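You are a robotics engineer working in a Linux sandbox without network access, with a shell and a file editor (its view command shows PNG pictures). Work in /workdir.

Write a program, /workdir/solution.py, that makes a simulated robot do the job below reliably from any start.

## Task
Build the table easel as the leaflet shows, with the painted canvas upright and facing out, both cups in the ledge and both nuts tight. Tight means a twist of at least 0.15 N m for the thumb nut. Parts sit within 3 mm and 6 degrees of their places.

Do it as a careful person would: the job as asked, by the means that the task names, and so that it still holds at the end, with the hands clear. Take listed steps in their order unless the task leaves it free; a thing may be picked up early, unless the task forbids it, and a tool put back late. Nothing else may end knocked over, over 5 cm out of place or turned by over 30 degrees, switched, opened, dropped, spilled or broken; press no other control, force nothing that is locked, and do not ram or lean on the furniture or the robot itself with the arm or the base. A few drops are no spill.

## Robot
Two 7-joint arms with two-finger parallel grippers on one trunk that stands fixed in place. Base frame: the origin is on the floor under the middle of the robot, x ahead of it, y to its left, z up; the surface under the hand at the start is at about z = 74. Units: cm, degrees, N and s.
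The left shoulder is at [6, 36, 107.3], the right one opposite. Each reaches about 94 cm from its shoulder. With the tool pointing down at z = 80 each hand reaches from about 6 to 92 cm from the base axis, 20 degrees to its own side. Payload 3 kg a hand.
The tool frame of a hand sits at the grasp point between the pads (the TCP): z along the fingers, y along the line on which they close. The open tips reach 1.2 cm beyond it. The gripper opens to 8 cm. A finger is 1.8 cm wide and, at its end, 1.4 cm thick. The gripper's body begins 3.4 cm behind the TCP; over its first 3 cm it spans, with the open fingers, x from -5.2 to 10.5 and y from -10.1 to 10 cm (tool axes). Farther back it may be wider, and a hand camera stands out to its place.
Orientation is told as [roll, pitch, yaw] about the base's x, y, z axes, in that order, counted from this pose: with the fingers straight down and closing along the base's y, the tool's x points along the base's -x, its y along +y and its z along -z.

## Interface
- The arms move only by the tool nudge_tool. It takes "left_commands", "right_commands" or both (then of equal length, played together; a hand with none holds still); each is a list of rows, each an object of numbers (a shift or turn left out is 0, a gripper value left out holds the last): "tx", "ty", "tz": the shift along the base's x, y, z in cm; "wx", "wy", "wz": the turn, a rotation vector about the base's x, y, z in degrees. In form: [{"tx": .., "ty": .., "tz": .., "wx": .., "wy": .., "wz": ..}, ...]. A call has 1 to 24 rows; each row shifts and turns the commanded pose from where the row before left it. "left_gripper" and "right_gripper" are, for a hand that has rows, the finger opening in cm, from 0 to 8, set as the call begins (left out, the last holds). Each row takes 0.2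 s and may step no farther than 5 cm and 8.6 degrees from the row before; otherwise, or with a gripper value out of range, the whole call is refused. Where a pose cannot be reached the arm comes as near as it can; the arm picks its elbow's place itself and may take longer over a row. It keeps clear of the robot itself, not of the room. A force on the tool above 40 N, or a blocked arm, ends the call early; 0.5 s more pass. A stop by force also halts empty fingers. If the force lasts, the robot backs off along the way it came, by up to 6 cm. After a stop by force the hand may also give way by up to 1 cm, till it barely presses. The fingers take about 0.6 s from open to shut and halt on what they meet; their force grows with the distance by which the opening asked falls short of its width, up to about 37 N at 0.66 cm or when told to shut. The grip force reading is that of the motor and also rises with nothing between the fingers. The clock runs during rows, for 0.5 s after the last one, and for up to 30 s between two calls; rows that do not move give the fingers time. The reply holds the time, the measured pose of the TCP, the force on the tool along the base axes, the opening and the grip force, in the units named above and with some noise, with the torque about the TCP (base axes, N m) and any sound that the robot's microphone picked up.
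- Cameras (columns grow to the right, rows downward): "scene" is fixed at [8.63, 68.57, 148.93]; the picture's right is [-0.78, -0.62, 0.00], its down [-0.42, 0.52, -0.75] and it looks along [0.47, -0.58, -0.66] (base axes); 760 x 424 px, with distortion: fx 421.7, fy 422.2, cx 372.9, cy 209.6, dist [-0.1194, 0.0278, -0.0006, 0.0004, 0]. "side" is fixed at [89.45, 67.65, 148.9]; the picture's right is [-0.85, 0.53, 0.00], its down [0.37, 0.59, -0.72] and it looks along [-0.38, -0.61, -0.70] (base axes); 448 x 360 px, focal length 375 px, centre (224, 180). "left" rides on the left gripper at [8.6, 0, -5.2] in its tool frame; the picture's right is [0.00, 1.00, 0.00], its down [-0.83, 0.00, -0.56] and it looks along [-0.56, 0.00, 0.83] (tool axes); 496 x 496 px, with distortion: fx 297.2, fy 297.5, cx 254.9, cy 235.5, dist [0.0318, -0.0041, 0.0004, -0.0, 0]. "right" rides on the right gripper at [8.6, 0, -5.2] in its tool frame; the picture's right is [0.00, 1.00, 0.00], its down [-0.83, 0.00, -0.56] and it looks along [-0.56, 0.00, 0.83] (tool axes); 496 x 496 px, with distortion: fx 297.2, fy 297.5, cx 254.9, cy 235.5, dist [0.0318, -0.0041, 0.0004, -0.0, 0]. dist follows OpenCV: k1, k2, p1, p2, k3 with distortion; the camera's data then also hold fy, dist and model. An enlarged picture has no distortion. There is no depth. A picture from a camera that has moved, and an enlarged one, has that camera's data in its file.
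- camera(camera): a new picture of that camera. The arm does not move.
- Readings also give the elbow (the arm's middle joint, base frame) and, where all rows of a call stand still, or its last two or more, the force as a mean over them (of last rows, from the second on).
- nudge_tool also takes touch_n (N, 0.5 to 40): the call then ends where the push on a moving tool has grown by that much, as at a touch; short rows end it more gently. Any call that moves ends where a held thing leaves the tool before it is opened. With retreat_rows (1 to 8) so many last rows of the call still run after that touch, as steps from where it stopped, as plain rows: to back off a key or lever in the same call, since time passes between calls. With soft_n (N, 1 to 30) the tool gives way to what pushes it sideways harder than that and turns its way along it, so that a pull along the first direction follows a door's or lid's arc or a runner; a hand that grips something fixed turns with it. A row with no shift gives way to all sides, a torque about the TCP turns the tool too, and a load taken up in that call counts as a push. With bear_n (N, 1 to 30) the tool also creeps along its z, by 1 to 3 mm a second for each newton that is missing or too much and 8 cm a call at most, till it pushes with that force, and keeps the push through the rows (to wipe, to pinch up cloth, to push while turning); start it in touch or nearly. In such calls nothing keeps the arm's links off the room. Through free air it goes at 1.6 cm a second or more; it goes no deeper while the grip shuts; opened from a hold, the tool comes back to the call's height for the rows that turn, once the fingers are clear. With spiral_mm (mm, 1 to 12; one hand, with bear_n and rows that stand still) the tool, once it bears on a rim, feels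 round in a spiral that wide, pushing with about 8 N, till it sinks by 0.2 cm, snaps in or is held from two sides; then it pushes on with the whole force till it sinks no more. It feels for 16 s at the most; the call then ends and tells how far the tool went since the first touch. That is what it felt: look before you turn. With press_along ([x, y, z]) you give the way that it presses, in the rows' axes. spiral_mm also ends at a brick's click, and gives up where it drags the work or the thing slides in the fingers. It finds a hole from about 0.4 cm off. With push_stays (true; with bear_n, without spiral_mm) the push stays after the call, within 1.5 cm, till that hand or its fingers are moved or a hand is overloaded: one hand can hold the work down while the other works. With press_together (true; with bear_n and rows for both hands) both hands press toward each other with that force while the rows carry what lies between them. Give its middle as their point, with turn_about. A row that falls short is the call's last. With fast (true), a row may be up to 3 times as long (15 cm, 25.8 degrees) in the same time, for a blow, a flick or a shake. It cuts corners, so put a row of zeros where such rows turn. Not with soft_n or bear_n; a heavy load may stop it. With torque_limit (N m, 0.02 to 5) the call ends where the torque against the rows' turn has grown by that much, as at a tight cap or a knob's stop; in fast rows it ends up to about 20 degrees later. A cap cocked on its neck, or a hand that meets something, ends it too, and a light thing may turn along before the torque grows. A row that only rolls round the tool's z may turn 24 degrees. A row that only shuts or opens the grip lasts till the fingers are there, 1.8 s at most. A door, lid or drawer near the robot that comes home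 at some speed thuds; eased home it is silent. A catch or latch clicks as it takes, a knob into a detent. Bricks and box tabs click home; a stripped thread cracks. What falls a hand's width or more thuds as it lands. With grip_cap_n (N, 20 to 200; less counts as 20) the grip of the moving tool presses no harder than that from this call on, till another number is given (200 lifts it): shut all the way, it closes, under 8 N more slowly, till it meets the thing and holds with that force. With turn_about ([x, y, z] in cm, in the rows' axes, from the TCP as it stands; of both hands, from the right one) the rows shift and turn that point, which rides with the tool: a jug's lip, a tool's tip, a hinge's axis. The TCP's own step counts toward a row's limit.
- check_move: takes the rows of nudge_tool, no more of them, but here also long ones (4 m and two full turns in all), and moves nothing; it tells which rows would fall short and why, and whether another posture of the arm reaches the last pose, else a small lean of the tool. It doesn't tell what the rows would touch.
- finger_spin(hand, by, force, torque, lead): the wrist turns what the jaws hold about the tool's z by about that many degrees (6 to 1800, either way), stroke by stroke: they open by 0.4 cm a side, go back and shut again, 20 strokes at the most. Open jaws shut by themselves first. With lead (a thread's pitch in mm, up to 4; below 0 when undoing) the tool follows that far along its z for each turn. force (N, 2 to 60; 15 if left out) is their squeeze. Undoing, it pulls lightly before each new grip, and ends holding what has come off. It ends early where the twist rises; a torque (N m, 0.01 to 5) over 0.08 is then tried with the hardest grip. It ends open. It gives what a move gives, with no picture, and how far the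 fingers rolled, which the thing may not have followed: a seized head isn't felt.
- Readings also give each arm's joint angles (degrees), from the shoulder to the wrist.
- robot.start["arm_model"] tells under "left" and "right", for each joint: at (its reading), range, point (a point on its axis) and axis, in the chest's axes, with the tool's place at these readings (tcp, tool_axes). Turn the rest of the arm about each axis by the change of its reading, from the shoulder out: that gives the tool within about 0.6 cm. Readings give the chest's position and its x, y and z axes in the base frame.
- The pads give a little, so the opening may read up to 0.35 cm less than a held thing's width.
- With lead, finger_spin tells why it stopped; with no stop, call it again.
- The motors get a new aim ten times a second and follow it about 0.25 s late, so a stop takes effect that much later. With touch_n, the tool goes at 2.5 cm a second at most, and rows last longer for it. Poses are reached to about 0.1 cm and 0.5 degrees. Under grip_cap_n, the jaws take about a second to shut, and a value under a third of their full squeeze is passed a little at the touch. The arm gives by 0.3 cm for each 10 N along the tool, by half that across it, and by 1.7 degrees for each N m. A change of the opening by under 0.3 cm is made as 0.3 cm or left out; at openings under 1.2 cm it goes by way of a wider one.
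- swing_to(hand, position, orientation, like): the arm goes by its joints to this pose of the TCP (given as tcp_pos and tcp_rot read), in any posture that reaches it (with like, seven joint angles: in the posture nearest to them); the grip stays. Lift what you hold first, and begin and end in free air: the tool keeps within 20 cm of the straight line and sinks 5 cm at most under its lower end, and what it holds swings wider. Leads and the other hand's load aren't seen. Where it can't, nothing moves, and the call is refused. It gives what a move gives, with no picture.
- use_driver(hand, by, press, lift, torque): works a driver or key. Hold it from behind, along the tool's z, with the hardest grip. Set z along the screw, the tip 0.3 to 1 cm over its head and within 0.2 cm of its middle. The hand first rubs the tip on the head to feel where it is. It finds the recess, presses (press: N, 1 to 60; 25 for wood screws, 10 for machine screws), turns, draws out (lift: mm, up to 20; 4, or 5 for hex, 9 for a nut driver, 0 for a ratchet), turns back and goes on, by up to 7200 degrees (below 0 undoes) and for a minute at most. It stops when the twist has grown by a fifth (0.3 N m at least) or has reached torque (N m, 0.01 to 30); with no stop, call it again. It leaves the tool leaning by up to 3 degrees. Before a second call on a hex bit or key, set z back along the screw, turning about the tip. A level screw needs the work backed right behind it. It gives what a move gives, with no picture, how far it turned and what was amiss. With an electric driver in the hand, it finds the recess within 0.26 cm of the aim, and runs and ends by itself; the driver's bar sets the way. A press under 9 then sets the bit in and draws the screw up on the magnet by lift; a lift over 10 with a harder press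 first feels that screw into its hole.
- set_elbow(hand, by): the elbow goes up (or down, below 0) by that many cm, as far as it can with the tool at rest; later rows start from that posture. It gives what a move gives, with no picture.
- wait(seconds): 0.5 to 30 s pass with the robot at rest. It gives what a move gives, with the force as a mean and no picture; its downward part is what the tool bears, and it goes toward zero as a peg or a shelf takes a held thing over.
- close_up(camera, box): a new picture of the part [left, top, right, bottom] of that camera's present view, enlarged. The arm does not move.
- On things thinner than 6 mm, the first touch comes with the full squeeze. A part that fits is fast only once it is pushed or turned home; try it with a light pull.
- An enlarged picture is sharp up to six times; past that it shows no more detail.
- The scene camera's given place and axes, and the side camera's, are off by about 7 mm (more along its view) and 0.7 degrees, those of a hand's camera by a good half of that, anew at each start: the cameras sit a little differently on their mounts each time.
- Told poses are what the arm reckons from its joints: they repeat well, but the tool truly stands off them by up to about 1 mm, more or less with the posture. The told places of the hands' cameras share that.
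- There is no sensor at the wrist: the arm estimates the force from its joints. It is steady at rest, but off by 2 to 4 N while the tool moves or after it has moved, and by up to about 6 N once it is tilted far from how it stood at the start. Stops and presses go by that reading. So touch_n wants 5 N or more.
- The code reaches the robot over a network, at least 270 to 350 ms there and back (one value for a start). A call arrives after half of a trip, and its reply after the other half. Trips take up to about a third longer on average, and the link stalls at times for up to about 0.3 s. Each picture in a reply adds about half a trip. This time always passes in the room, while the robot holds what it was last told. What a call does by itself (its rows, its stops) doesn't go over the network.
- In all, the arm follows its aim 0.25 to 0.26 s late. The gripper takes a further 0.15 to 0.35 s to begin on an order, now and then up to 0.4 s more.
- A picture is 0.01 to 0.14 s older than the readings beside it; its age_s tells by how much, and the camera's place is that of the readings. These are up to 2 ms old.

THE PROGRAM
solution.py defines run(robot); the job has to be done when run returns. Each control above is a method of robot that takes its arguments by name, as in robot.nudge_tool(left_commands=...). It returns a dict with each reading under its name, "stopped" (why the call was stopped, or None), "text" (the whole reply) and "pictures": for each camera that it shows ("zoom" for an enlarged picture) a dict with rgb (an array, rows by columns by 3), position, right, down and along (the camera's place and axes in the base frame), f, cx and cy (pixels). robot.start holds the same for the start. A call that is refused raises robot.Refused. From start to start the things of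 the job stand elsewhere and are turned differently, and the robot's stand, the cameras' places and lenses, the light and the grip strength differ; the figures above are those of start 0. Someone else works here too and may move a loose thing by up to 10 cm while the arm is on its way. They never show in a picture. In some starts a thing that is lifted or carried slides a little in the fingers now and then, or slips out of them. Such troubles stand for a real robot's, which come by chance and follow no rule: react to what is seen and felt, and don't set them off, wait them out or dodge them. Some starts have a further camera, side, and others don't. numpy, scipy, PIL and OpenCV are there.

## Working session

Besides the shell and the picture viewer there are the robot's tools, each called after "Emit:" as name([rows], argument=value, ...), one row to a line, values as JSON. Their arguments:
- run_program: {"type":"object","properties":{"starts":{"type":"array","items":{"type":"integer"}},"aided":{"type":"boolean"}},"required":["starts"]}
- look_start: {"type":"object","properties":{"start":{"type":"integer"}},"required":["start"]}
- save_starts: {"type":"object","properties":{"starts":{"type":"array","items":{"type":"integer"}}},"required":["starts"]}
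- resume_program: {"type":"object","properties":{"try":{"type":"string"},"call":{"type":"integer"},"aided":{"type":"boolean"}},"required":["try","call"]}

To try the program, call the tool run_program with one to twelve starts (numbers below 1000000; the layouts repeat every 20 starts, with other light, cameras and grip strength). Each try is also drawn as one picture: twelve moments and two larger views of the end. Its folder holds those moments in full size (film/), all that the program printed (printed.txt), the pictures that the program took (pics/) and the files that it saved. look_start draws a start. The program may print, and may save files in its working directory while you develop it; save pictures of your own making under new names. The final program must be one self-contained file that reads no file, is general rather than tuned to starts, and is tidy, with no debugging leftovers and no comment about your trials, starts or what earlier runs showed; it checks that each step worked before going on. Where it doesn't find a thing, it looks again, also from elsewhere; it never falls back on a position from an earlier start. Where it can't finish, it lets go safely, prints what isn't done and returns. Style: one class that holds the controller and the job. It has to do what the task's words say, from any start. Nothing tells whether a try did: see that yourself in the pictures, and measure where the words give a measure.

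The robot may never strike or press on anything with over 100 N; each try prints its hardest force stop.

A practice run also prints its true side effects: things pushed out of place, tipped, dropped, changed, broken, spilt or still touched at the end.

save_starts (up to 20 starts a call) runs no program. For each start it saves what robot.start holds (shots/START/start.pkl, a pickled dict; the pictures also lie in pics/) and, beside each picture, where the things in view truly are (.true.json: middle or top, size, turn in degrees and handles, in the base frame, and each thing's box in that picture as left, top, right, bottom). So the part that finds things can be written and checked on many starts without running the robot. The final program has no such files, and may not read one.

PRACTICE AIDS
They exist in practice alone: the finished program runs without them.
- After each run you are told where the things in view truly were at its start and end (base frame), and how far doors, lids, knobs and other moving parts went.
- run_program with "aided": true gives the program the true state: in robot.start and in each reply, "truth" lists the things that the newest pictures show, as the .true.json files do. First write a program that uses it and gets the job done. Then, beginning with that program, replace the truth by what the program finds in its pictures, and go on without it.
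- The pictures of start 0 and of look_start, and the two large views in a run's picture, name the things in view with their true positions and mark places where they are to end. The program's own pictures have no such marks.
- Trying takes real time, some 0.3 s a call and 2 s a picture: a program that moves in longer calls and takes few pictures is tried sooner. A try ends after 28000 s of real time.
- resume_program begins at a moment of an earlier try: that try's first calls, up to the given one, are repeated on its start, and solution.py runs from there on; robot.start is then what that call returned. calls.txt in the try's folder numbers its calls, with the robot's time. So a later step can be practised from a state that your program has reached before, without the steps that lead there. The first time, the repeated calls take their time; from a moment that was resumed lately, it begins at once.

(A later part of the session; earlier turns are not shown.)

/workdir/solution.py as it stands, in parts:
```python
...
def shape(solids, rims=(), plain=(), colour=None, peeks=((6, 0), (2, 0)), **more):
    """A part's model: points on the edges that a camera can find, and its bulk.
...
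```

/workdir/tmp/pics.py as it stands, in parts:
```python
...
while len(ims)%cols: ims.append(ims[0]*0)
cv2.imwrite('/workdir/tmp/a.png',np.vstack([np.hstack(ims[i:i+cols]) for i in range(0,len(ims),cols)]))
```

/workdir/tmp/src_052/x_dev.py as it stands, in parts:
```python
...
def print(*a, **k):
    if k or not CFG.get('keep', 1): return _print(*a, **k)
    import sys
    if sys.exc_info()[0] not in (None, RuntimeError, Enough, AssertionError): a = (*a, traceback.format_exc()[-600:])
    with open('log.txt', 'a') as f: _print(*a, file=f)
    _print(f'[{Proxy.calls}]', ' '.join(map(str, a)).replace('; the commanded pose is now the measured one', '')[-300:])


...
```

Emit:
run_program(starts=[288,291,292,293,294,295,296,299,301,302,305,307])

```text
start 288: the program ran to its end; ended at 1881 s after 806 calls; force stops 0; side effects: none; picture: runs/052_start288/film.png
truly, at the start (base frame, cm): easel base middle [60.0, 12.3, 76.2], turned -93.0 degrees; front stretcher middle [56.6, 34.5, 75.8], turned -93.0 degrees; upright middle [47.1, 38.4, 75.8], turned -137.0 degrees; corner brace middle [46.6, -1.1, 75.6], turned -112.0 degrees; corner brace middle [46.3, -8.8, 75.6], turned -112.0 degrees; upright middle [52.1, 38.2, 75.8], turned -137.0 degrees; corner brace middle [45.9, -16.5, 75.6], turned -112.0 degrees; corner brace middle [45.6, -24.2, 75.6], turned -112.0 degrees; canvas ledge middle [65.6, 37.6, 75.8], turned -93.0 degrees; painted canvas middle [68.5, -10.1, 82.4], turned -93.0 degrees; clamp rail middle [60.3, -9.2, 75.8], turned -93.0 degrees; dipper cup middle [44.8, 16.6, 76.6], turned -34.0 degrees; dipper cup middle [56.8, -22.1, 76.6], turned 167.0 degrees; thumb nut middle [54.2, 0.8, 75.5], turned -48.0 degrees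; thumb nut middle [54.2, -8.7, 75.5], turned -100.0 degrees; long grey parts board middle [58.0, 12.4, 75.0], turned -93.0 degrees
truly, at the end (base frame, cm): easel base middle [53.6, 15.5, 76.2], turned -93.0 degrees; front stretcher middle [45.9, 15.9, 77.8], turned -93.0 degrees; upright middle [53.3, 9.5, 88.0], turned -96.0 degrees; corner brace middle [57.0, 21.4, 79.0], turned -93.0 degrees; corner brace middle [56.5, 9.4, 79.0], turned -93.0 degrees; upright middle [53.8, 21.5, 88.0], turned -97.0 degrees; corner brace middle [50.2, 9.7, 79.0], turned 87.0 degrees; corner brace middle [50.7, 21.7, 79.0], turned 88.0 degrees; canvas ledge middle [52.6, 15.6, 82.4], turned -93.0 degrees; painted canvas middle [51.4, 15.6, 90.2], turned -93.0 degrees; clamp rail middle [52.4, 15.6, 98.0], turned -92.0 degrees; dipper cup middle [53.0, 26.5, 84.0], turned 83.0 degrees; dipper cup middle [52.0, 4.6, 84.0], turned 72.0 degrees; thumb nut middle [53.3, 9.5, 99.5], turned -24.0 degrees; thumb nut middle [53.8, 21.5, 99.5], turned -32.0 degrees; folded white t-shirt middle [53.7, -47.0, 77.1], turned -89.0 degrees
The easel is built.

start 291: the program ran to its end; ended at 1971 s after 787 calls; force stops 0; side effects: none; picture: runs/052_start291/film.png
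truly, at the start (base frame, cm): easel base middle [54.1, 23.2, 76.2], turned -94.0 degrees; front stretcher middle [45.1, 44.1, 75.8], turned -90.0 degrees; upright middle [35.4, 47.7, 75.8], turned -166.0 degrees; corner brace middle [36.3, 8.2, 75.6], turned -113.0 degrees; corner brace middle [36.3, 0.5, 75.6], turned -113.0 degrees; upright middle [40.4, 47.7, 75.8], turned -166.0 degrees; corner brace middle [36.2, -7.2, 75.6], turned -113.0 degrees; corner brace middle [36.1, -14.9, 75.6], turned -113.0 degrees; canvas ledge middle [55.2, 47.3, 75.8], turned -90.0 degrees; painted canvas middle [58.5, 0.0, 82.4], turned -90.0 degrees; clamp rail middle [50.3, 0.6, 75.8], turned -90.0 degrees; dipper cup middle [56.0, -15.2, 76.6], turned -66.0 degrees; dipper cup middle [66.9, 10.9, 75.5], turned -90.0 degrees; thumb nut middle [43.3, 8.6, 75.5], turned 90.0 degrees; thumb nut middle [43.2, 2.6, 75.5], turned 90.0 degrees; long grey parts board middle [47.2, 22.1, 75.0], turned -90.0 degrees
truly, at the end (base frame, cm): easel base middle [51.6, 24.9, 76.2], turned -91.0 degrees; front stretcher middle [44.0, 25.1, 77.8], turned -91.0 degrees; upright middle [51.5, 18.9, 88.0], turned 176.0 degrees; corner brace middle [54.7, 18.8, 79.0], turned -91.0 degrees; corner brace middle [54.9, 30.9, 79.0], turned -91.0 degrees; upright middle [51.7, 30.8, 88.0], turned 176.0 degrees; corner brace middle [48.6, 31.0, 79.0], turned 89.0 degrees; corner brace middle [48.4, 18.9, 79.0], turned 89.0 degrees; canvas ledge middle [50.6, 24.9, 82.4], turned -91.0 degrees; painted canvas middle [49.5, 24.8, 90.2], turned -91.0 degrees; clamp rail middle [50.4, 24.9, 98.0], turned -90.0 degrees; dipper cup middle [50.4, 13.9, 84.0], turned -161.0 degrees; dipper cup middle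 [50.8, 35.9, 84.0], turned 147.0 degrees; thumb nut middle [51.7, 30.8, 99.5], turned -23.0 degrees; thumb nut middle [51.5, 18.9, 99.5], turned -116.0 degrees; yellow petal middle [61.2, -77.0, 74.8], turned 8.0 degrees
Trouble: the brace is not where it was expected.
The easel is built.

start 292: the program ran to its end; ended at 1827 s after 756 calls; force stops 0; side effects: none; picture: runs/052_start292/film.png
truly, at the start (base frame, cm): easel base middle [44.4, 17.8, 76.2], turned -88.0 degrees; front stretcher middle [46.2, 40.0, 75.8], turned -90.0 degrees; upright middle [36.5, 43.5, 75.8], turned -130.0 degrees; corner brace middle [37.8, 4.0, 75.6], turned -109.0 degrees; corner brace middle [37.8, -3.7, 75.6], turned -109.0 degrees; upright middle [41.5, 43.5, 75.8], turned -130.0 degrees; corner brace middle [37.8, -11.4, 75.6], turned -109.0 degrees; corner brace middle [37.8, -19.1, 75.6], turned -109.0 degrees; canvas ledge middle [64.9, 34.2, 75.6], turned -77.0 degrees; painted canvas middle [60.0, -4.0, 82.4], turned -90.0 degrees; clamp rail middle [51.8, -3.5, 75.8], turned -90.0 degrees; dipper cup middle [65.2, 2.0, 76.1], turned 24.0 degrees; dipper cup middle [49.9, -15.9, 76.6], turned -152.0 degrees; thumb nut middle [43.5, 5.2, 75.5], turned 121.0 degrees; thumb nut middle [44.7, -1.5, 75.5], turned 90.0 degrees; long grey parts board middle [48.5, 18.0, 75.0], turned -90.0 degrees
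truly, at the end (base frame, cm): easel base middle [52.1, 20.9, 76.2], turned -90.0 degrees; front stretcher middle [44.4, 21.0, 77.8], turned -90.0 degrees; upright middle [52.0, 14.9, 88.0], turned 176.0 degrees; corner brace middle [55.2, 14.9, 79.0], turned -90.0 degrees; corner brace middle [55.3, 26.9, 79.0], turned -90.0 degrees; upright middle [52.0, 26.9, 88.0], turned 176.0 degrees; corner brace middle [49.0, 26.9, 79.0], turned 89.0 degrees; corner brace middle [48.9, 15.0, 79.0], turned 90.0 degrees; canvas ledge middle [51.1, 20.9, 82.4], turned -90.0 degrees; painted canvas middle [49.9, 20.8, 90.2], turned -90.0 degrees; clamp rail middle [50.7, 21.0, 98.0], turned -90.0 degrees; dipper cup middle [50.9, 10.0, 84.0], turned 110.0 degrees; dipper cup middle [51.1, 31.9, 84.0], turned -122.0 degrees; thumb nut middle [51.9, 14.9, 99.5], turned 84.0 degrees; thumb nut middle [52.0, 26.8, 99.6], turned -40.0 degrees; folded white t-shirt middle [43.7, -42.0, 77.1], turned -89.0 degrees
The easel is built.

start 293: the program ran to its end; ended at 2037 s after 826 calls; force stops 0; side effects: none; picture: runs/052_start293/film.png
truly, at the start (base frame, cm): easel base middle [68.6, 21.3, 76.2], turned 13.0 degrees; front stretcher middle [56.9, 44.0, 75.8], turned -90.0 degrees; upright middle [47.2, 47.5, 75.8], turned -155.0 degrees; corner brace middle [48.4, 8.0, 75.6], turned -111.0 degrees; corner brace middle [48.4, 0.3, 75.6], turned -111.0 degrees; upright middle [52.2, 47.5, 75.8], turned -155.0 degrees; corner brace middle [48.4, -7.4, 75.6], turned -111.0 degrees; corner brace middle [48.4, -15.1, 75.6], turned -111.0 degrees; canvas ledge middle [65.1, 49.1, 75.8], turned -100.0 degrees; painted canvas middle [70.7, 0.0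, 82.4], turned -90.0 degrees; clamp rail middle [62.5, 0.5, 75.8], turned -90.0 degrees; dipper cup middle [52.5, 25.6, 76.6], turned -153.0 degrees; dipper cup middle [56.2, -22.9, 75.5], turned -1.0 degrees; thumb nut middle [53.6, 0.9, 75.5], turned 60.0 degrees; thumb nut middle [48.8, 17.8, 75.5], turned 47.0 degrees; long grey parts board middle [59.2, 22.0, 75.0], turned -90.0 degrees
truly, at the end (base frame, cm): easel base middle [54.9, 25.1, 76.2], turned -91.0 degrees; front stretcher middle [47.2, 25.2, 77.8], turned 89.0 degrees; upright middle [55.0, 31.0, 88.0], turned -94.0 degrees; corner brace middle [58.1, 31.0, 79.0], turned -91.0 degrees; corner brace middle [58.0, 19.0, 79.0], turned -90.0 degrees; upright middle [54.8, 19.1, 88.0], turned -94.0 degrees; corner brace middle [51.8, 31.1, 79.0], turned 89.0 degrees; corner brace middle [51.7, 19.1, 79.0], turned 89.0 degrees; canvas ledge middle [53.9, 25.1, 82.4], turned -91.0 degrees; painted canvas middle [52.8, 25.0, 90.2], turned -90.0 degrees; clamp rail middle [53.7, 25.1, 98.1], turned -91.0 degrees; dipper cup middle [53.8, 14.1, 84.0], turned 109.0 degrees; dipper cup middle [54.0, 36.0, 84.0], turned 10.0 degrees; thumb nut middle [54.9, 19.0, 99.5], turned 25.0 degrees; thumb nut middle [55.0, 30.9, 99.6], turned 149.0 degrees; folded white t-shirt middle [53.7, -36.9, 77.1], turned -89.0 degrees
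The easel is built.

start 294: the program ran to its end; ended at 1805 s after 763 calls; force stops 0; side effects: none; picture: runs/052_start294/film.png
truly, at the start (base frame, cm): easel base middle [45.9, 12.1, 76.2], turned -92.0 degrees; front stretcher middle [42.3, 34.2, 75.8], turned -92.0 degrees; upright middle [32.8, 38.1, 75.8], turned -169.0 degrees; corner brace middle [32.7, -1.5, 75.6], turned -115.0 degrees; corner brace middle [32.4, -9.2, 75.6], turned -115.0 degrees; upright middle [37.8, 37.9, 75.8], turned -169.0 degrees; corner brace middle [32.1, -16.8, 75.6], turned -115.0 degrees; corner brace middle [31.9, -24.5, 75.6], turned -115.0 degrees; canvas ledge middle [59.7, 41.2, 75.8], turned 115.0 degrees; painted canvas middle [54.6, -10.2, 82.4], turned -92.0 degrees; clamp rail middle [46.5, -9.4, 75.8], turned -92.0 degrees; dipper cup middle [55.7, -21.4, 76.6], turned 133.0 degrees; dipper cup middle [45.8, -22.5, 76.6], turned -55.0 degrees; thumb nut middle [45.8, 1.6, 75.5], turned -4.0 degrees; thumb nut middle [39.4, -7.2, 75.5], turned 88.0 degrees; yellow t-shirt middle [65.7, -45.4, 76.8], its own corners (two of the hem, then the upper outer ends) [[72.0, -47.2, 74.2], [69.1, -38.5, 74.2], [66.1, -35.8, 74.1], [70.1, -53.6, 74.1]], the middle of its top edge [55.7, -43.3, 74.2], 20% lying open
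truly, at the end (base frame, cm): easel base middle [48.5, 15.1, 76.2], turned -92.0 degrees; front stretcher middle [40.8, 15.4, 77.8], turned -92.0 degrees; upright middle [48.7, 21.1, 88.0], turned -6.0 degrees; corner brace middle [51.9, 21.0, 79.0], turned -93.0 degrees; corner brace middle [51.5, 9.0, 79.0], turned -92.0 degrees; upright middle [48.3, 9.1, 88.0], turned 175.0 degrees; corner brace middle [45.6, 21.2, 79.0], turned 88.0 degrees; corner brace middle [45.1, 9.2, 79.0], turned 88.0 degrees; canvas ledge middle [47.5, 15.1, 82.4], turned -92.0 degrees; painted canvas middle [46.3, 15.2, 90.2], turned -92.0 degrees; clamp rail middle [47.3, 15.2, 98.0], turned -92.0 degrees; dipper cup middle [47.1, 4.1, 84.0], turned 70.0 degrees; dipper cup middle [47.9, 26.0, 84.0], turned 18.0 degrees; thumb nut middle [48.7, 21.1, 99.5], turned 49.0 degrees; thumb nut middle [48.3, 9.1, 99.5], turned -153.0 degrees; yellow t-shirt middle [65.7, -45.4, 76.8], its own corners (two of the hem, then the upper outer ends) [[72.0, -47.2, 74.2], [69.1, -38.5, 74.2], [66.1, -35.8, 74.1], [70.1, -53.6, 74.1]], the middle of its top edge [55.7, -43.3, 74.2], 20% lying open
Trouble: the nut is not where it was expected.
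The easel is built.

start 295: the program ran to its end; ended at 1810 s after 778 calls; force stops 0; side effects: none; picture: runs/052_start295/film.png
truly, at the start (base frame, cm): easel base middle [68.5, 6.7, 76.1], turned -172.0 degrees; front stretcher middle [54.9, 28.5, 75.8], turned -89.0 degrees; upright middle [45.1, 31.8, 75.8], turned -166.0 degrees; corner brace middle [47.2, -7.7, 75.6], turned -112.0 degrees; corner brace middle [47.4, -15.4, 75.6], turned -112.0 degrees; upright middle [50.1, 31.9, 75.8], turned -166.0 degrees; corner brace middle [47.5, -23.1, 75.6], turned -112.0 degrees; corner brace middle [47.7, -30.8, 75.6], turned -112.0 degrees; canvas ledge middle [65.6, 32.7, 75.8], turned -77.0 degrees; painted canvas middle [69.6, -15.2, 82.4], turned -89.0 degrees; clamp rail middle [61.4, -14.9, 75.8], turned -89.0 degrees; dipper cup middle [62.8, -33.8, 76.6], turned 10.0 degrees; dipper cup middle [53.5, -38.9, 75.5], turned -3.0 degrees; thumb nut middle [49.0, 3.2, 75.5], turned 158.0 degrees; thumb nut middle [54.3, -13.0, 75.5], turned 91.0 degrees; long grey parts board middle [57.7, 6.5, 75.0], turned -89.0 degrees
truly, at the end (base frame, cm): easel base middle [53.1, 9.4, 76.2], turned -89.0 degrees; front stretcher middle [45.4, 9.3, 77.8], turned 91.0 degrees; upright middle [53.2, 3.4, 88.0], turned 87.0 degrees; corner brace middle [56.1, 15.5, 79.0], turned -89.0 degrees; corner brace middle [56.4, 3.5, 79.0], turned -89.0 degrees; upright middle [52.9, 15.4, 88.0], turned -3.0 degrees; corner brace middle [49.8, 15.3, 79.0], turned 91.0 degrees; corner brace middle [50.0, 3.4, 79.0], turned 91.0 degrees; canvas ledge middle [52.1, 9.4, 82.4], turned -89.0 degrees; painted canvas middle [50.9, 9.3, 90.2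], turned -88.0 degrees; clamp rail middle [51.9, 9.5, 98.0], turned -89.0 degrees; dipper cup middle [52.3, -1.6, 84.0], turned -63.0 degrees; dipper cup middle [51.8, 20.5, 84.0], turned -139.0 degrees; thumb nut middle [53.2, 3.4, 99.5], turned 159.0 degrees; thumb nut middle [52.9, 15.4, 99.5], turned 135.0 degrees; folded white t-shirt middle [53.7, -51.9, 77.1], turned -89.0 degrees
The easel is built.

start 296: the program ran to its end; ended at 1888 s after 819 calls; force stops 0; side effects: none; picture: runs/052_start296/film.png
truly, at the start (base frame, cm): easel base middle [53.4, 19.4, 76.2], turned -88.0 degrees; front stretcher middle [48.2, 41.2, 75.8], turned -88.0 degrees; upright middle [38.4, 44.3, 75.8], turned -157.0 degrees; corner brace middle [41.2, 4.9, 75.6], turned -108.0 degrees; corner brace middle [41.5, -2.8, 75.6], turned -108.0 degrees; upright middle [43.4, 44.5, 75.8], turned -157.0 degrees; corner brace middle [41.8, -10.5, 75.6], turned -108.0 degrees; corner brace middle [42.1, -18.2, 75.6], turned -108.0 degrees; canvas ledge middle [66.7, 46.3, 75.7], turned 110.0 degrees; painted canvas middle [63.8, -2.2, 82.4], turned -88.0 degrees; clamp rail middle [55.6, -2.0, 75.8], turned -88.0 degrees; dipper cup middle [39.9, 20.5, 76.6], turned -135.0 degrees; dipper cup middle [56.4, -16.4, 76.6], turned 41.0 degrees; thumb nut middle [48.1, 5.7, 75.5], turned 92.0 degrees; thumb nut middle [48.8, 1.2, 75.5], turned 65.0 degrees; long grey parts board middle [51.4, 19.3, 75.0], turned -88.0 degrees
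truly, at the end (base frame, cm): easel base middle [52.0, 22.1, 76.2], turned -89.0 degrees; front stretcher middle [44.3, 22.0, 77.8], turned -88.0 degrees; upright middle [52.1, 16.2, 88.0], turned 180.0 degrees; corner brace middle [55.0, 28.2, 79.0], turned -89.0 degrees; corner brace middle [55.3, 16.2, 79.0], turned -88.0 degrees; upright middle [51.8, 28.1, 88.0], turned 178.0 degrees; corner brace middle [48.7, 28.1, 79.0], turned 91.0 degrees; corner brace middle [49.0, 16.0, 79.0], turned 91.0 degrees; canvas ledge middle [51.0, 22.1, 82.4], turned -89.0 degrees; painted canvas middle [49.8, 22.1, 90.2], turned -89.0 degrees; clamp rail middle [50.8, 22.2, 98.0], turned -88.0 degrees; dipper cup middle [50.7, 33.0, 84.0], turned -20.0 degrees; dipper cup middle [51.3, 11.1, 84.0], turned -53.0 degrees; thumb nut middle [51.8, 28.1, 99.5], turned 158.0 degrees; thumb nut middle [52.1, 16.2, 99.5], turned 42.0 degrees; folded white t-shirt middle [48.7, -41.9, 77.1], turned -89.0 degrees
The easel is built.

start 299: the program ran to its end; ended at 1855 s after 767 calls; force stops 0; side effects: none; picture: runs/052_start299/film.png
truly, at the start (base frame, cm): easel base middle [46.2, 22.0, 76.2], turned -90.0 degrees; front stretcher middle [41.9, 44.0, 75.8], turned -90.0 degrees; upright middle [32.2, 47.5, 75.8], turned -165.0 degrees; corner brace middle [33.4, 8.0, 75.6], turned -111.0 degrees; corner brace middle [33.4, 0.3, 75.6], turned -111.0 degrees; upright middle [37.2, 47.5, 75.8], turned -165.0 degrees; corner brace middle [33.4, -7.4, 75.6], turned -111.0 degrees; corner brace middle [33.4, -15.1, 75.6], turned -111.0 degrees; canvas ledge middle [60.4, 44.9, 75.7], turned -178.0 degrees; painted canvas middle [55.7, 0.0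, 82.4], turned -90.0 degrees; clamp rail middle [47.5, 0.5, 75.8], turned -90.0 degrees; dipper cup middle [27.3, 15.9, 75.7], turned -2.0 degrees; dipper cup middle [46.1, -12.1, 76.6], turned 54.0 degrees; thumb nut middle [40.4, 8.5, 75.5], turned 90.0 degrees; thumb nut middle [40.4, 2.5, 75.5], turned 90.0 degrees; long grey parts board middle [44.2, 22.0, 75.0], turned -90.0 degrees
truly, at the end (base frame, cm): easel base middle [48.6, 24.8, 76.2], turned -91.0 degrees; front stretcher middle [41.0, 24.9, 77.8], turned 90.0 degrees; upright middle [48.6, 30.8, 88.0], turned -4.0 degrees; corner brace middle [51.7, 18.8, 79.0], turned -90.0 degrees; corner brace middle [51.9, 30.8, 79.0], turned -91.0 degrees; upright middle [48.5, 18.8, 88.0], turned 176.0 degrees; corner brace middle [45.5, 30.8, 79.0], turned 89.0 degrees; corner brace middle [45.4, 18.8, 79.0], turned 89.0 degrees; canvas ledge middle [47.6, 24.8, 82.4], turned -91.0 degrees; painted canvas middle [46.5, 24.8, 90.2], turned -90.0 degrees; clamp rail middle [47.4, 24.9, 98.0], turned -91.0 degrees; dipper cup middle [47.7, 35.7, 84.0], turned 139.0 degrees; dipper cup middle [47.5, 13.8, 84.0], turned -43.0 degrees; thumb nut middle [48.6, 30.7, 99.5], turned 34.0 degrees; thumb nut middle [48.5, 18.8, 99.5], turned -62.0 degrees; yellow petal middle [56.2, -77.0, 74.8], turned 8.0 degrees
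The easel is built.

start 301: the program ran to its end; ended at 1979 s after 910 calls; force stops 0; side effects: none; picture: runs/052_start301/film.png
truly, at the start (base frame, cm): easel base middle [73.2, 7.4, 76.1], turned -101.0 degrees; front stretcher middle [56.9, 29.0, 75.8], turned -90.0 degrees; upright middle [47.2, 32.5, 75.8], turned -170.0 degrees; corner brace middle [48.4, -7.0, 75.6], turned -115.0 degrees; corner brace middle [48.4, -14.7, 75.6], turned -115.0 degrees; upright middle [52.2, 32.5, 75.8], turned -170.0 degrees; corner brace middle [48.4, -22.4, 75.6], turned -115.0 degrees; corner brace middle [48.4, -30.1, 75.6], turned -115.0 degrees; canvas ledge middle [67.9, 34.5, 75.8], turned -80.0 degrees; painted canvas middle [70.7, -15.0, 82.4], turned -90.0 degrees; clamp rail middle [62.5, -14.5, 75.8], turned -90.0 degrees; dipper cup middle [59.8, -32.5, 76.6], turned 70.0 degrees; dipper cup middle [42.3, -0.8, 75.7], turned -15.0 degrees; thumb nut middle [59.3, -3.3, 75.5], turned -85.0 degrees; thumb nut middle [54.1, -3.0, 75.5], turned 63.0 degrees; long grey parts board middle [59.2, 7.0, 75.0], turned -90.0 degrees
truly, at the end (base frame, cm): easel base middle [54.6, 10.0, 76.2], turned -90.0 degrees; front stretcher middle [47.0, 10.1, 77.8], turned 90.0 degrees; upright middle [54.6, 16.0, 88.0], turned -94.0 degrees; corner brace middle [57.8, 16.0, 79.0], turned -90.0 degrees; corner brace middle [57.8, 4.0, 79.0], turned -90.0 degrees; upright middle [54.6, 4.1, 88.0], turned -94.0 degrees; corner brace middle [51.4, 4.1, 79.0], turned 90.0 degrees; corner brace middle [51.5, 16.0, 79.0], turned 90.0 degrees; canvas ledge middle [53.6, 10.1, 82.4], turned -90.0 degrees; painted canvas middle [52.5, 10.1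, 90.2], turned -90.0 degrees; clamp rail middle [53.4, 10.1, 98.0], turned -90.0 degrees; dipper cup middle [53.6, -1.0, 84.0], turned -11.0 degrees; dipper cup middle [53.6, 21.0, 84.0], turned 175.0 degrees; thumb nut middle [54.6, 4.1, 99.5], turned -52.0 degrees; thumb nut middle [54.6, 16.0, 99.5], turned -28.0 degrees; folded white t-shirt middle [53.7, -52.0, 77.1], turned -89.0 degrees
Trouble: the left hand was stopped (stopped in row 5 (left hand): the held thing left the tool; the commanded pose is now the measured one).
Trouble: the left hand was stopped (stopped in row 5 (left hand): the held thing left the tool; the commanded pose is now the measured one).
Trouble: the left hand did not arrive (stopped in row 5 (left hand): the held thing left the tool; the commanded pose is now the measured one).
Trouble: the right hand did not arrive (stopped in row 16 (right hand): the held thing left the tool; the commanded pose is now the measured one).
The easel is built.

start 302: the program ran to its end; ended at 1997 s after 855 calls; force stops 0; side effects: none; picture: runs/052_start302/film.png
truly, at the start (base frame, cm): easel base middle [64.9, 17.0, 76.2], turned -90.0 degrees; front stretcher middle [60.6, 39.0, 75.8], turned -90.0 degrees; upright middle [50.9, 42.5, 75.8], turned -144.0 degrees; corner brace middle [52.2, 3.0, 75.6], turned -110.0 degrees; corner brace middle [52.2, -4.7, 75.6], turned -110.0 degrees; upright middle [55.9, 42.5, 75.8], turned -144.0 degrees; corner brace middle [52.2, -12.4, 75.6], turned -110.0 degrees; corner brace middle [52.2, -20.1, 75.6], turned -110.0 degrees; canvas ledge middle [71.3, 44.6, 75.8], turned 113.0 degrees; painted canvas middle [74.4, -5.0, 82.4], turned -90.0 degrees; clamp rail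 middle [66.2, -4.5, 75.8], turned -90.0 degrees; dipper cup middle [48.1, 21.6, 76.6], turned 78.0 degrees; dipper cup middle [69.0, -18.5, 76.6], turned 59.0 degrees; thumb nut middle [59.1, 3.5, 75.5], turned 90.0 degrees; thumb nut middle [59.1, -2.5, 75.5], turned 90.0 degrees; folded white t-shirt middle [58.7, -41.9, 77.1], turned -89.0 degrees
truly, at the end (base frame, cm): easel base middle [58.3, 20.0, 76.2], turned -91.0 degrees; front stretcher middle [50.7, 20.2, 77.8], turned 89.0 degrees; upright middle [58.4, 26.0, 88.0], turned -94.0 degrees; corner brace middle [61.6, 26.0, 79.0], turned -91.0 degrees; corner brace middle [55.2, 26.1, 79.0], turned 89.0 degrees; upright middle [58.3, 14.1, 88.0], turned -93.0 degrees; corner brace middle [61.4, 14.0, 79.0], turned -90.0 degrees; corner brace middle [55.1, 14.1, 79.0], turned 89.0 degrees; canvas ledge middle [57.3, 20.1, 82.4], turned -91.0 degrees; painted canvas middle [56.2, 20.1, 90.2], turned -91.0 degrees; clamp rail middle [57.1, 20.0, 98.0], turned -90.0 degrees; dipper cup middle [57.4, 31.0, 84.0], turned 50.0 degrees; dipper cup middle [57.2, 9.1, 84.0], turned 9.0 degrees; thumb nut middle [58.4, 26.0, 99.5], turned 99.0 degrees; thumb nut middle [58.3, 14.1, 99.5], turned 4.0 degrees; folded white t-shirt middle [58.7, -41.9, 77.1], turned -89.0 degrees
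Trouble: the right hand did not arrive (stopped in row 8 (right hand): the held thing left the tool; the commanded pose is now the measured one).
Trouble: the cup is not where it was expected.
The easel is built.

start 305: the program ran to its end; ended at 1798 s after 770 calls; force stops 0; side effects: none; picture: runs/052_start305/film.png
truly, at the start (base frame, cm): easel base middle [44.7, 21.7, 76.2], turned -88.0 degrees; front stretcher middle [39.7, 43.6, 75.8], turned -88.0 degrees; upright middle [29.9, 46.8, 75.8], turned -165.0 degrees; corner brace middle [32.3, 7.3, 75.6], turned -110.0 degrees; corner brace middle [32.6, -0.4, 75.6], turned -110.0 degrees; upright middle [34.9, 46.9, 75.8], turned -165.0 degrees; corner brace middle [32.8, -8.1, 75.6], turned -110.0 degrees; corner brace middle [33.1, -15.8, 75.6], turned -110.0 degrees; canvas ledge middle [57.0, 51.0, 75.8], turned 56.0 degrees; painted canvas middle [54.8, 0.0, 82.4], turned -88.0 degrees; clamp rail middle [46.6, 0.2, 75.8], turned -88.0 degrees; dipper cup middle [53.3, -10.9, 76.6], turned -77.0 degrees; dipper cup middle [41.3, -14.9, 76.6], turned 35.0 degrees; thumb nut middle [39.3, 8.0, 75.5], turned 92.0 degrees; thumb nut middle [40.4, -0.9, 75.5], turned -112.0 degrees; yellow t-shirt middle [65.7, -35.4, 76.8], its own corners (two of the hem, then the upper outer ends) [[72.0, -37.2, 74.2], [69.1, -28.5, 74.2], [66.1, -25.8, 74.1], [70.1, -43.6, 74.1]], the middle of its top edge [55.7, -33.3, 74.2], 20% lying open
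truly, at the end (base frame, cm): easel base middle [47.1, 24.8, 76.2], turned -88.0 degrees; front stretcher middle [39.4, 24.6, 77.8], turned -88.0 degrees; upright middle [46.9, 30.8, 88.0], turned -2.0 degrees; corner brace middle [50.4, 18.9, 79.0], turned -88.0 degrees; corner brace middle [50.1, 30.9, 79.0], turned -89.0 degrees; upright middle [47.3, 18.8, 88.0], turned 177.0 degrees; corner brace middle [43.8, 30.8, 79.0], turned 92.0 degrees; corner brace middle [44.1, 18.8, 79.0], turned 92.0 degrees; canvas ledge middle [46.1, 24.8, 82.4], turned -88.0 degrees; painted canvas middle [44.9, 24.8, 90.2], turned -88.0 degrees; clamp rail middle [45.8, 24.8, 98.0], turned -88.0 degrees; dipper cup middle [46.3, 13.8, 84.0], turned -140.0 degrees; dipper cup middle [45.8, 35.8, 84.0], turned 152.0 degrees; thumb nut middle [47.3, 18.8, 99.5], turned 179.0 degrees; thumb nut middle [46.9, 30.7, 99.5], turned -38.0 degrees; yellow petal middle [56.2, -77.0, 74.8], turned 8.0 degrees
The easel is built.

start 307: the program ran to its end; ended at 1811 s after 770 calls; force stops 0; side effects: none; picture: runs/052_start307/film.png
truly, at the start (base frame, cm): easel base middle [47.9, 17.4, 76.1], turned -88.0 degrees; front stretcher middle [55.4, 38.7, 75.8], turned -89.0 degrees; upright middle [45.6, 42.0, 75.8], turned -33.0 degrees; corner brace middle [47.7, 2.5, 75.6], turned -105.0 degrees; corner brace middle [47.8, -5.2, 75.6], turned -105.0 degrees; upright middle [50.6, 42.1, 75.8], turned -33.0 degrees; corner brace middle [48.0, -12.9, 75.6], turned -105.0 degrees; corner brace middle [48.2, -20.6, 75.6], turned -105.0 degrees; canvas ledge middle [70.3, 45.7, 75.8], turned -68.0 degrees; painted canvas middle [70.1, -5.1, 82.4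], turned -89.0 degrees; clamp rail middle [61.9, -4.7, 75.8], turned -89.0 degrees; dipper cup middle [58.9, -17.0, 76.6], turned -84.0 degrees; dipper cup middle [68.9, -16.2, 76.6], turned 25.0 degrees; thumb nut middle [54.6, 3.1, 75.5], turned 91.0 degrees; thumb nut middle [53.6, -4.9, 75.5], turned -3.0 degrees; long grey parts board middle [58.2, 16.7, 75.0], turned -89.0 degrees
truly, at the end (base frame, cm): easel base middle [53.6, 19.6, 76.2], turned -89.0 degrees; front stretcher middle [45.9, 19.4, 77.8], turned 91.0 degrees; upright middle [53.4, 25.5, 88.0], turned 178.0 degrees; corner brace middle [56.9, 13.6, 79.0], turned -88.0 degrees; corner brace middle [56.6, 25.7, 79.0], turned -89.0 degrees; upright middle [53.7, 13.6, 88.0], turned -93.0 degrees; corner brace middle [50.6, 13.5, 79.0], turned 91.0 degrees; corner brace middle [50.3, 25.5, 79.0], turned 91.0 degrees; canvas ledge middle [52.6, 19.5, 82.4], turned -89.0 degrees; painted canvas middle [51.4, 19.5, 90.2], turned -88.0 degrees; clamp rail middle [52.3, 19.6, 98.0], turned -88.0 degrees; dipper cup middle [52.3, 30.6, 84.0], turned -159.0 degrees; dipper cup middle [52.9, 8.5, 84.0], turned -19.0 degrees; thumb nut middle [53.3, 25.5, 99.5], turned 8.0 degrees; thumb nut middle [53.6, 13.6, 99.5], turned 30.0 degrees; folded white t-shirt middle [53.7, -42.0, 77.1], turned -89.0 degrees
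The easel is built.
```

```bash
cd /workdir; cmp solution.py runs/052_start288/solution.py && echo "solution.py is the file that ran"; ls runs/052_start288/film | tail -5; grep -n finger_spin runs/052_start288/calls.txt | cut -c1-260 | tail -12; python3 - <<'E'
import glob,cv2,numpy as np
ims=[]
for d in sorted(glob.glob('/workdir/runs/052_start*')):
    f=[x for x in sorted(glob.glob(d+'/film/*.png')) if 'end' not in x.split('/')[-1]][-1]
    im=cv2.imread(f); h,w=im.shape[:2]
    # crop round the board
    c=im[int(.12*h):int(.85*h),int(.15*w):int(.62*w)]
    c=cv2.resize(c,(440,384),interpolation=cv2.INTER_CUBIC); cv2.putText(c,d[-3:],(4,20),0,.7,(0,0,255),2); ims.append(c)
cv2.imwrite('/workdir/tmp/a.png',np.vstack([np.hstack(ims[i:i+4]) for i in range(0,12,4)]))
print(f,im.shape)
E
for d in runs/052_start*; do echo "$(basename $d) slips $(grep -c 'left the tool' $d/printed.txt) spins $(grep -c finger_spin $d/calls.txt)"; done
```

```text
solution.py is the file that ran
07_854s.png
08_1055s.png
09_1234s.png
10_1580s.png
11_1881s.png
656:656 1325.4 s finger_spin
669:669 1415.5 s finger_spin
672:672 1480.8 s finger_spin
677:677 1499.5 s finger_spin
680:680 1514.1 s finger_spin
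712:712 1578.1 s finger_spin
723:723 1651.1 s finger_spin
726:726 1715.7 s finger_spin
731:731 1733.4 s finger_spin
736:736 1759.5 s finger_spin
/workdir/runs/052_start307/film/11_1811s.png (400, 640, 3)
052_start288 slips 0 spins 10
052_start291 slips 0 spins 12
052_start292 slips 0 spins 10
052_start293 slips 0 spins 10
052_start294 slips 0 spins 10
052_start295 slips 0 spins 10
052_start296 slips 0 spins 10
052_start299 slips 0 spins 11
052_start301 slips 4 spins 10
052_start302 slips 1 spins 10
052_start305 slips 0 spins 10
052_start307 slips 0 spins 10
```

View /workdir/tmp/a.png

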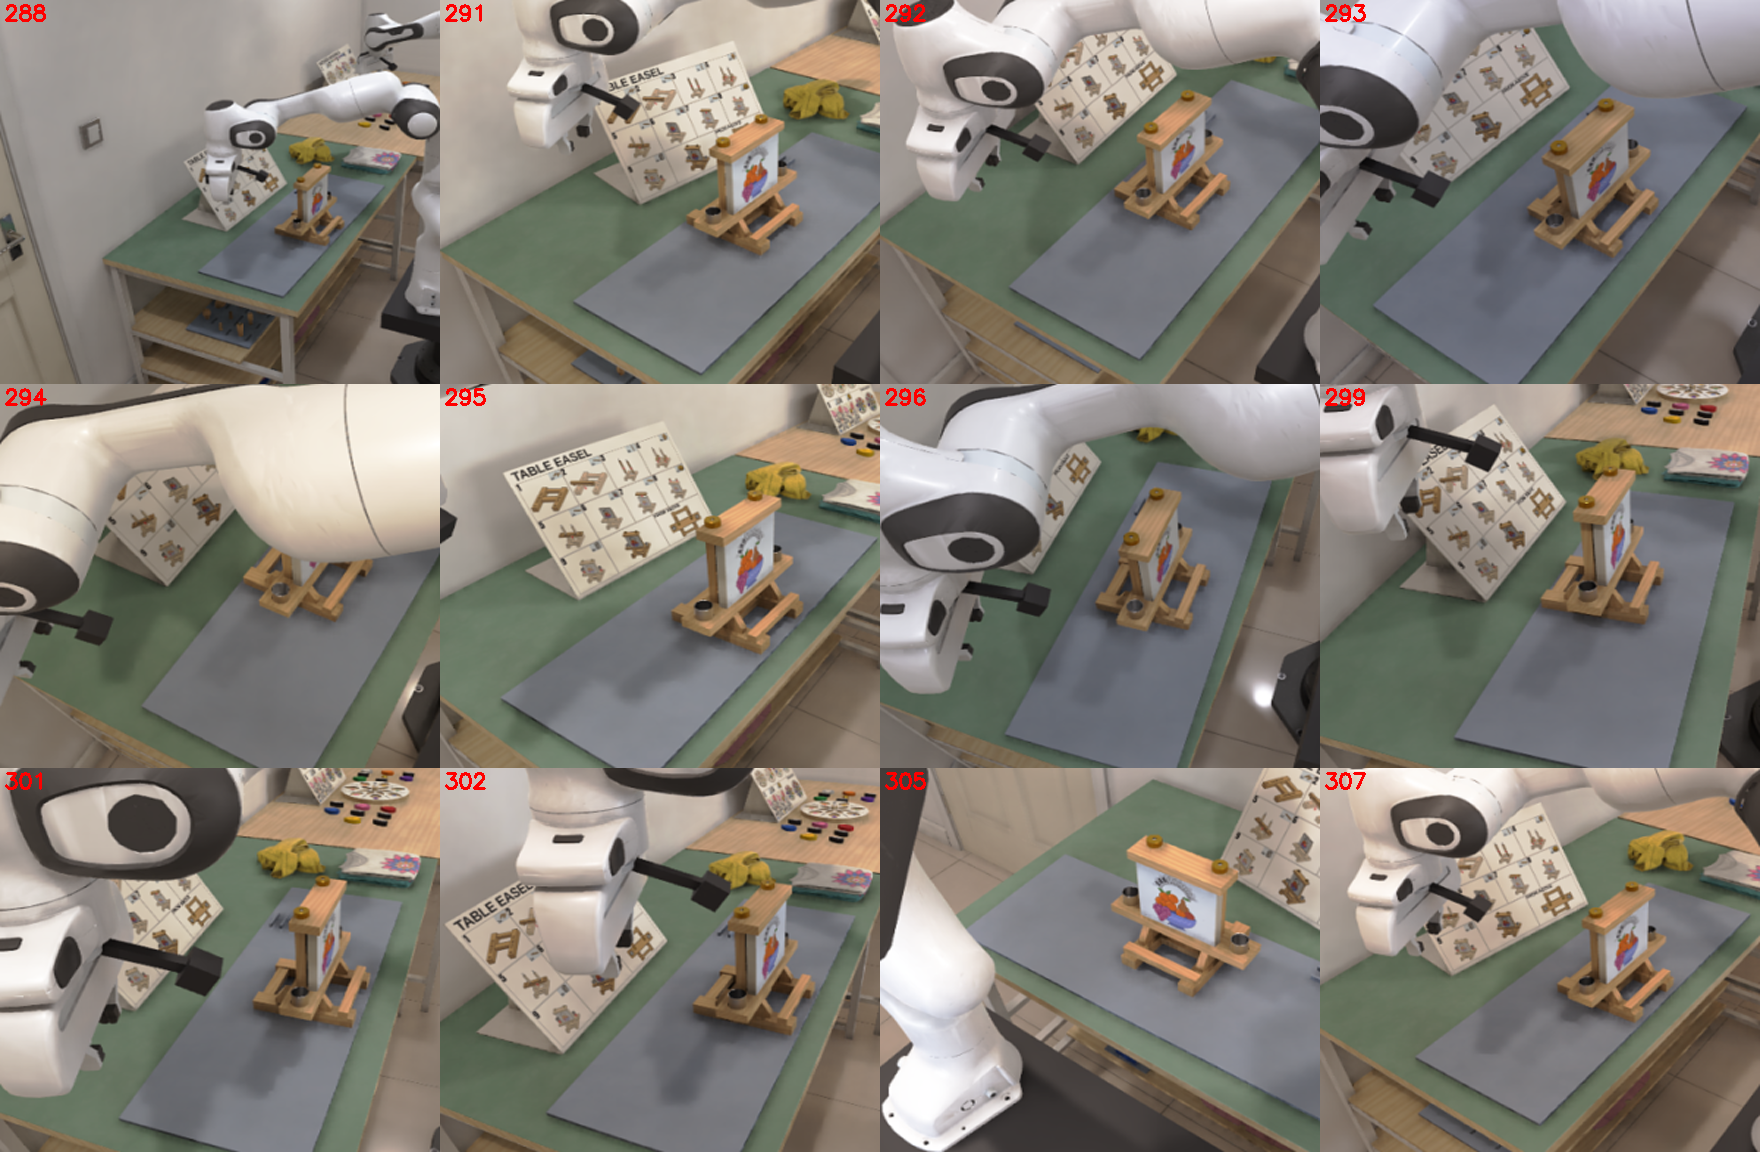

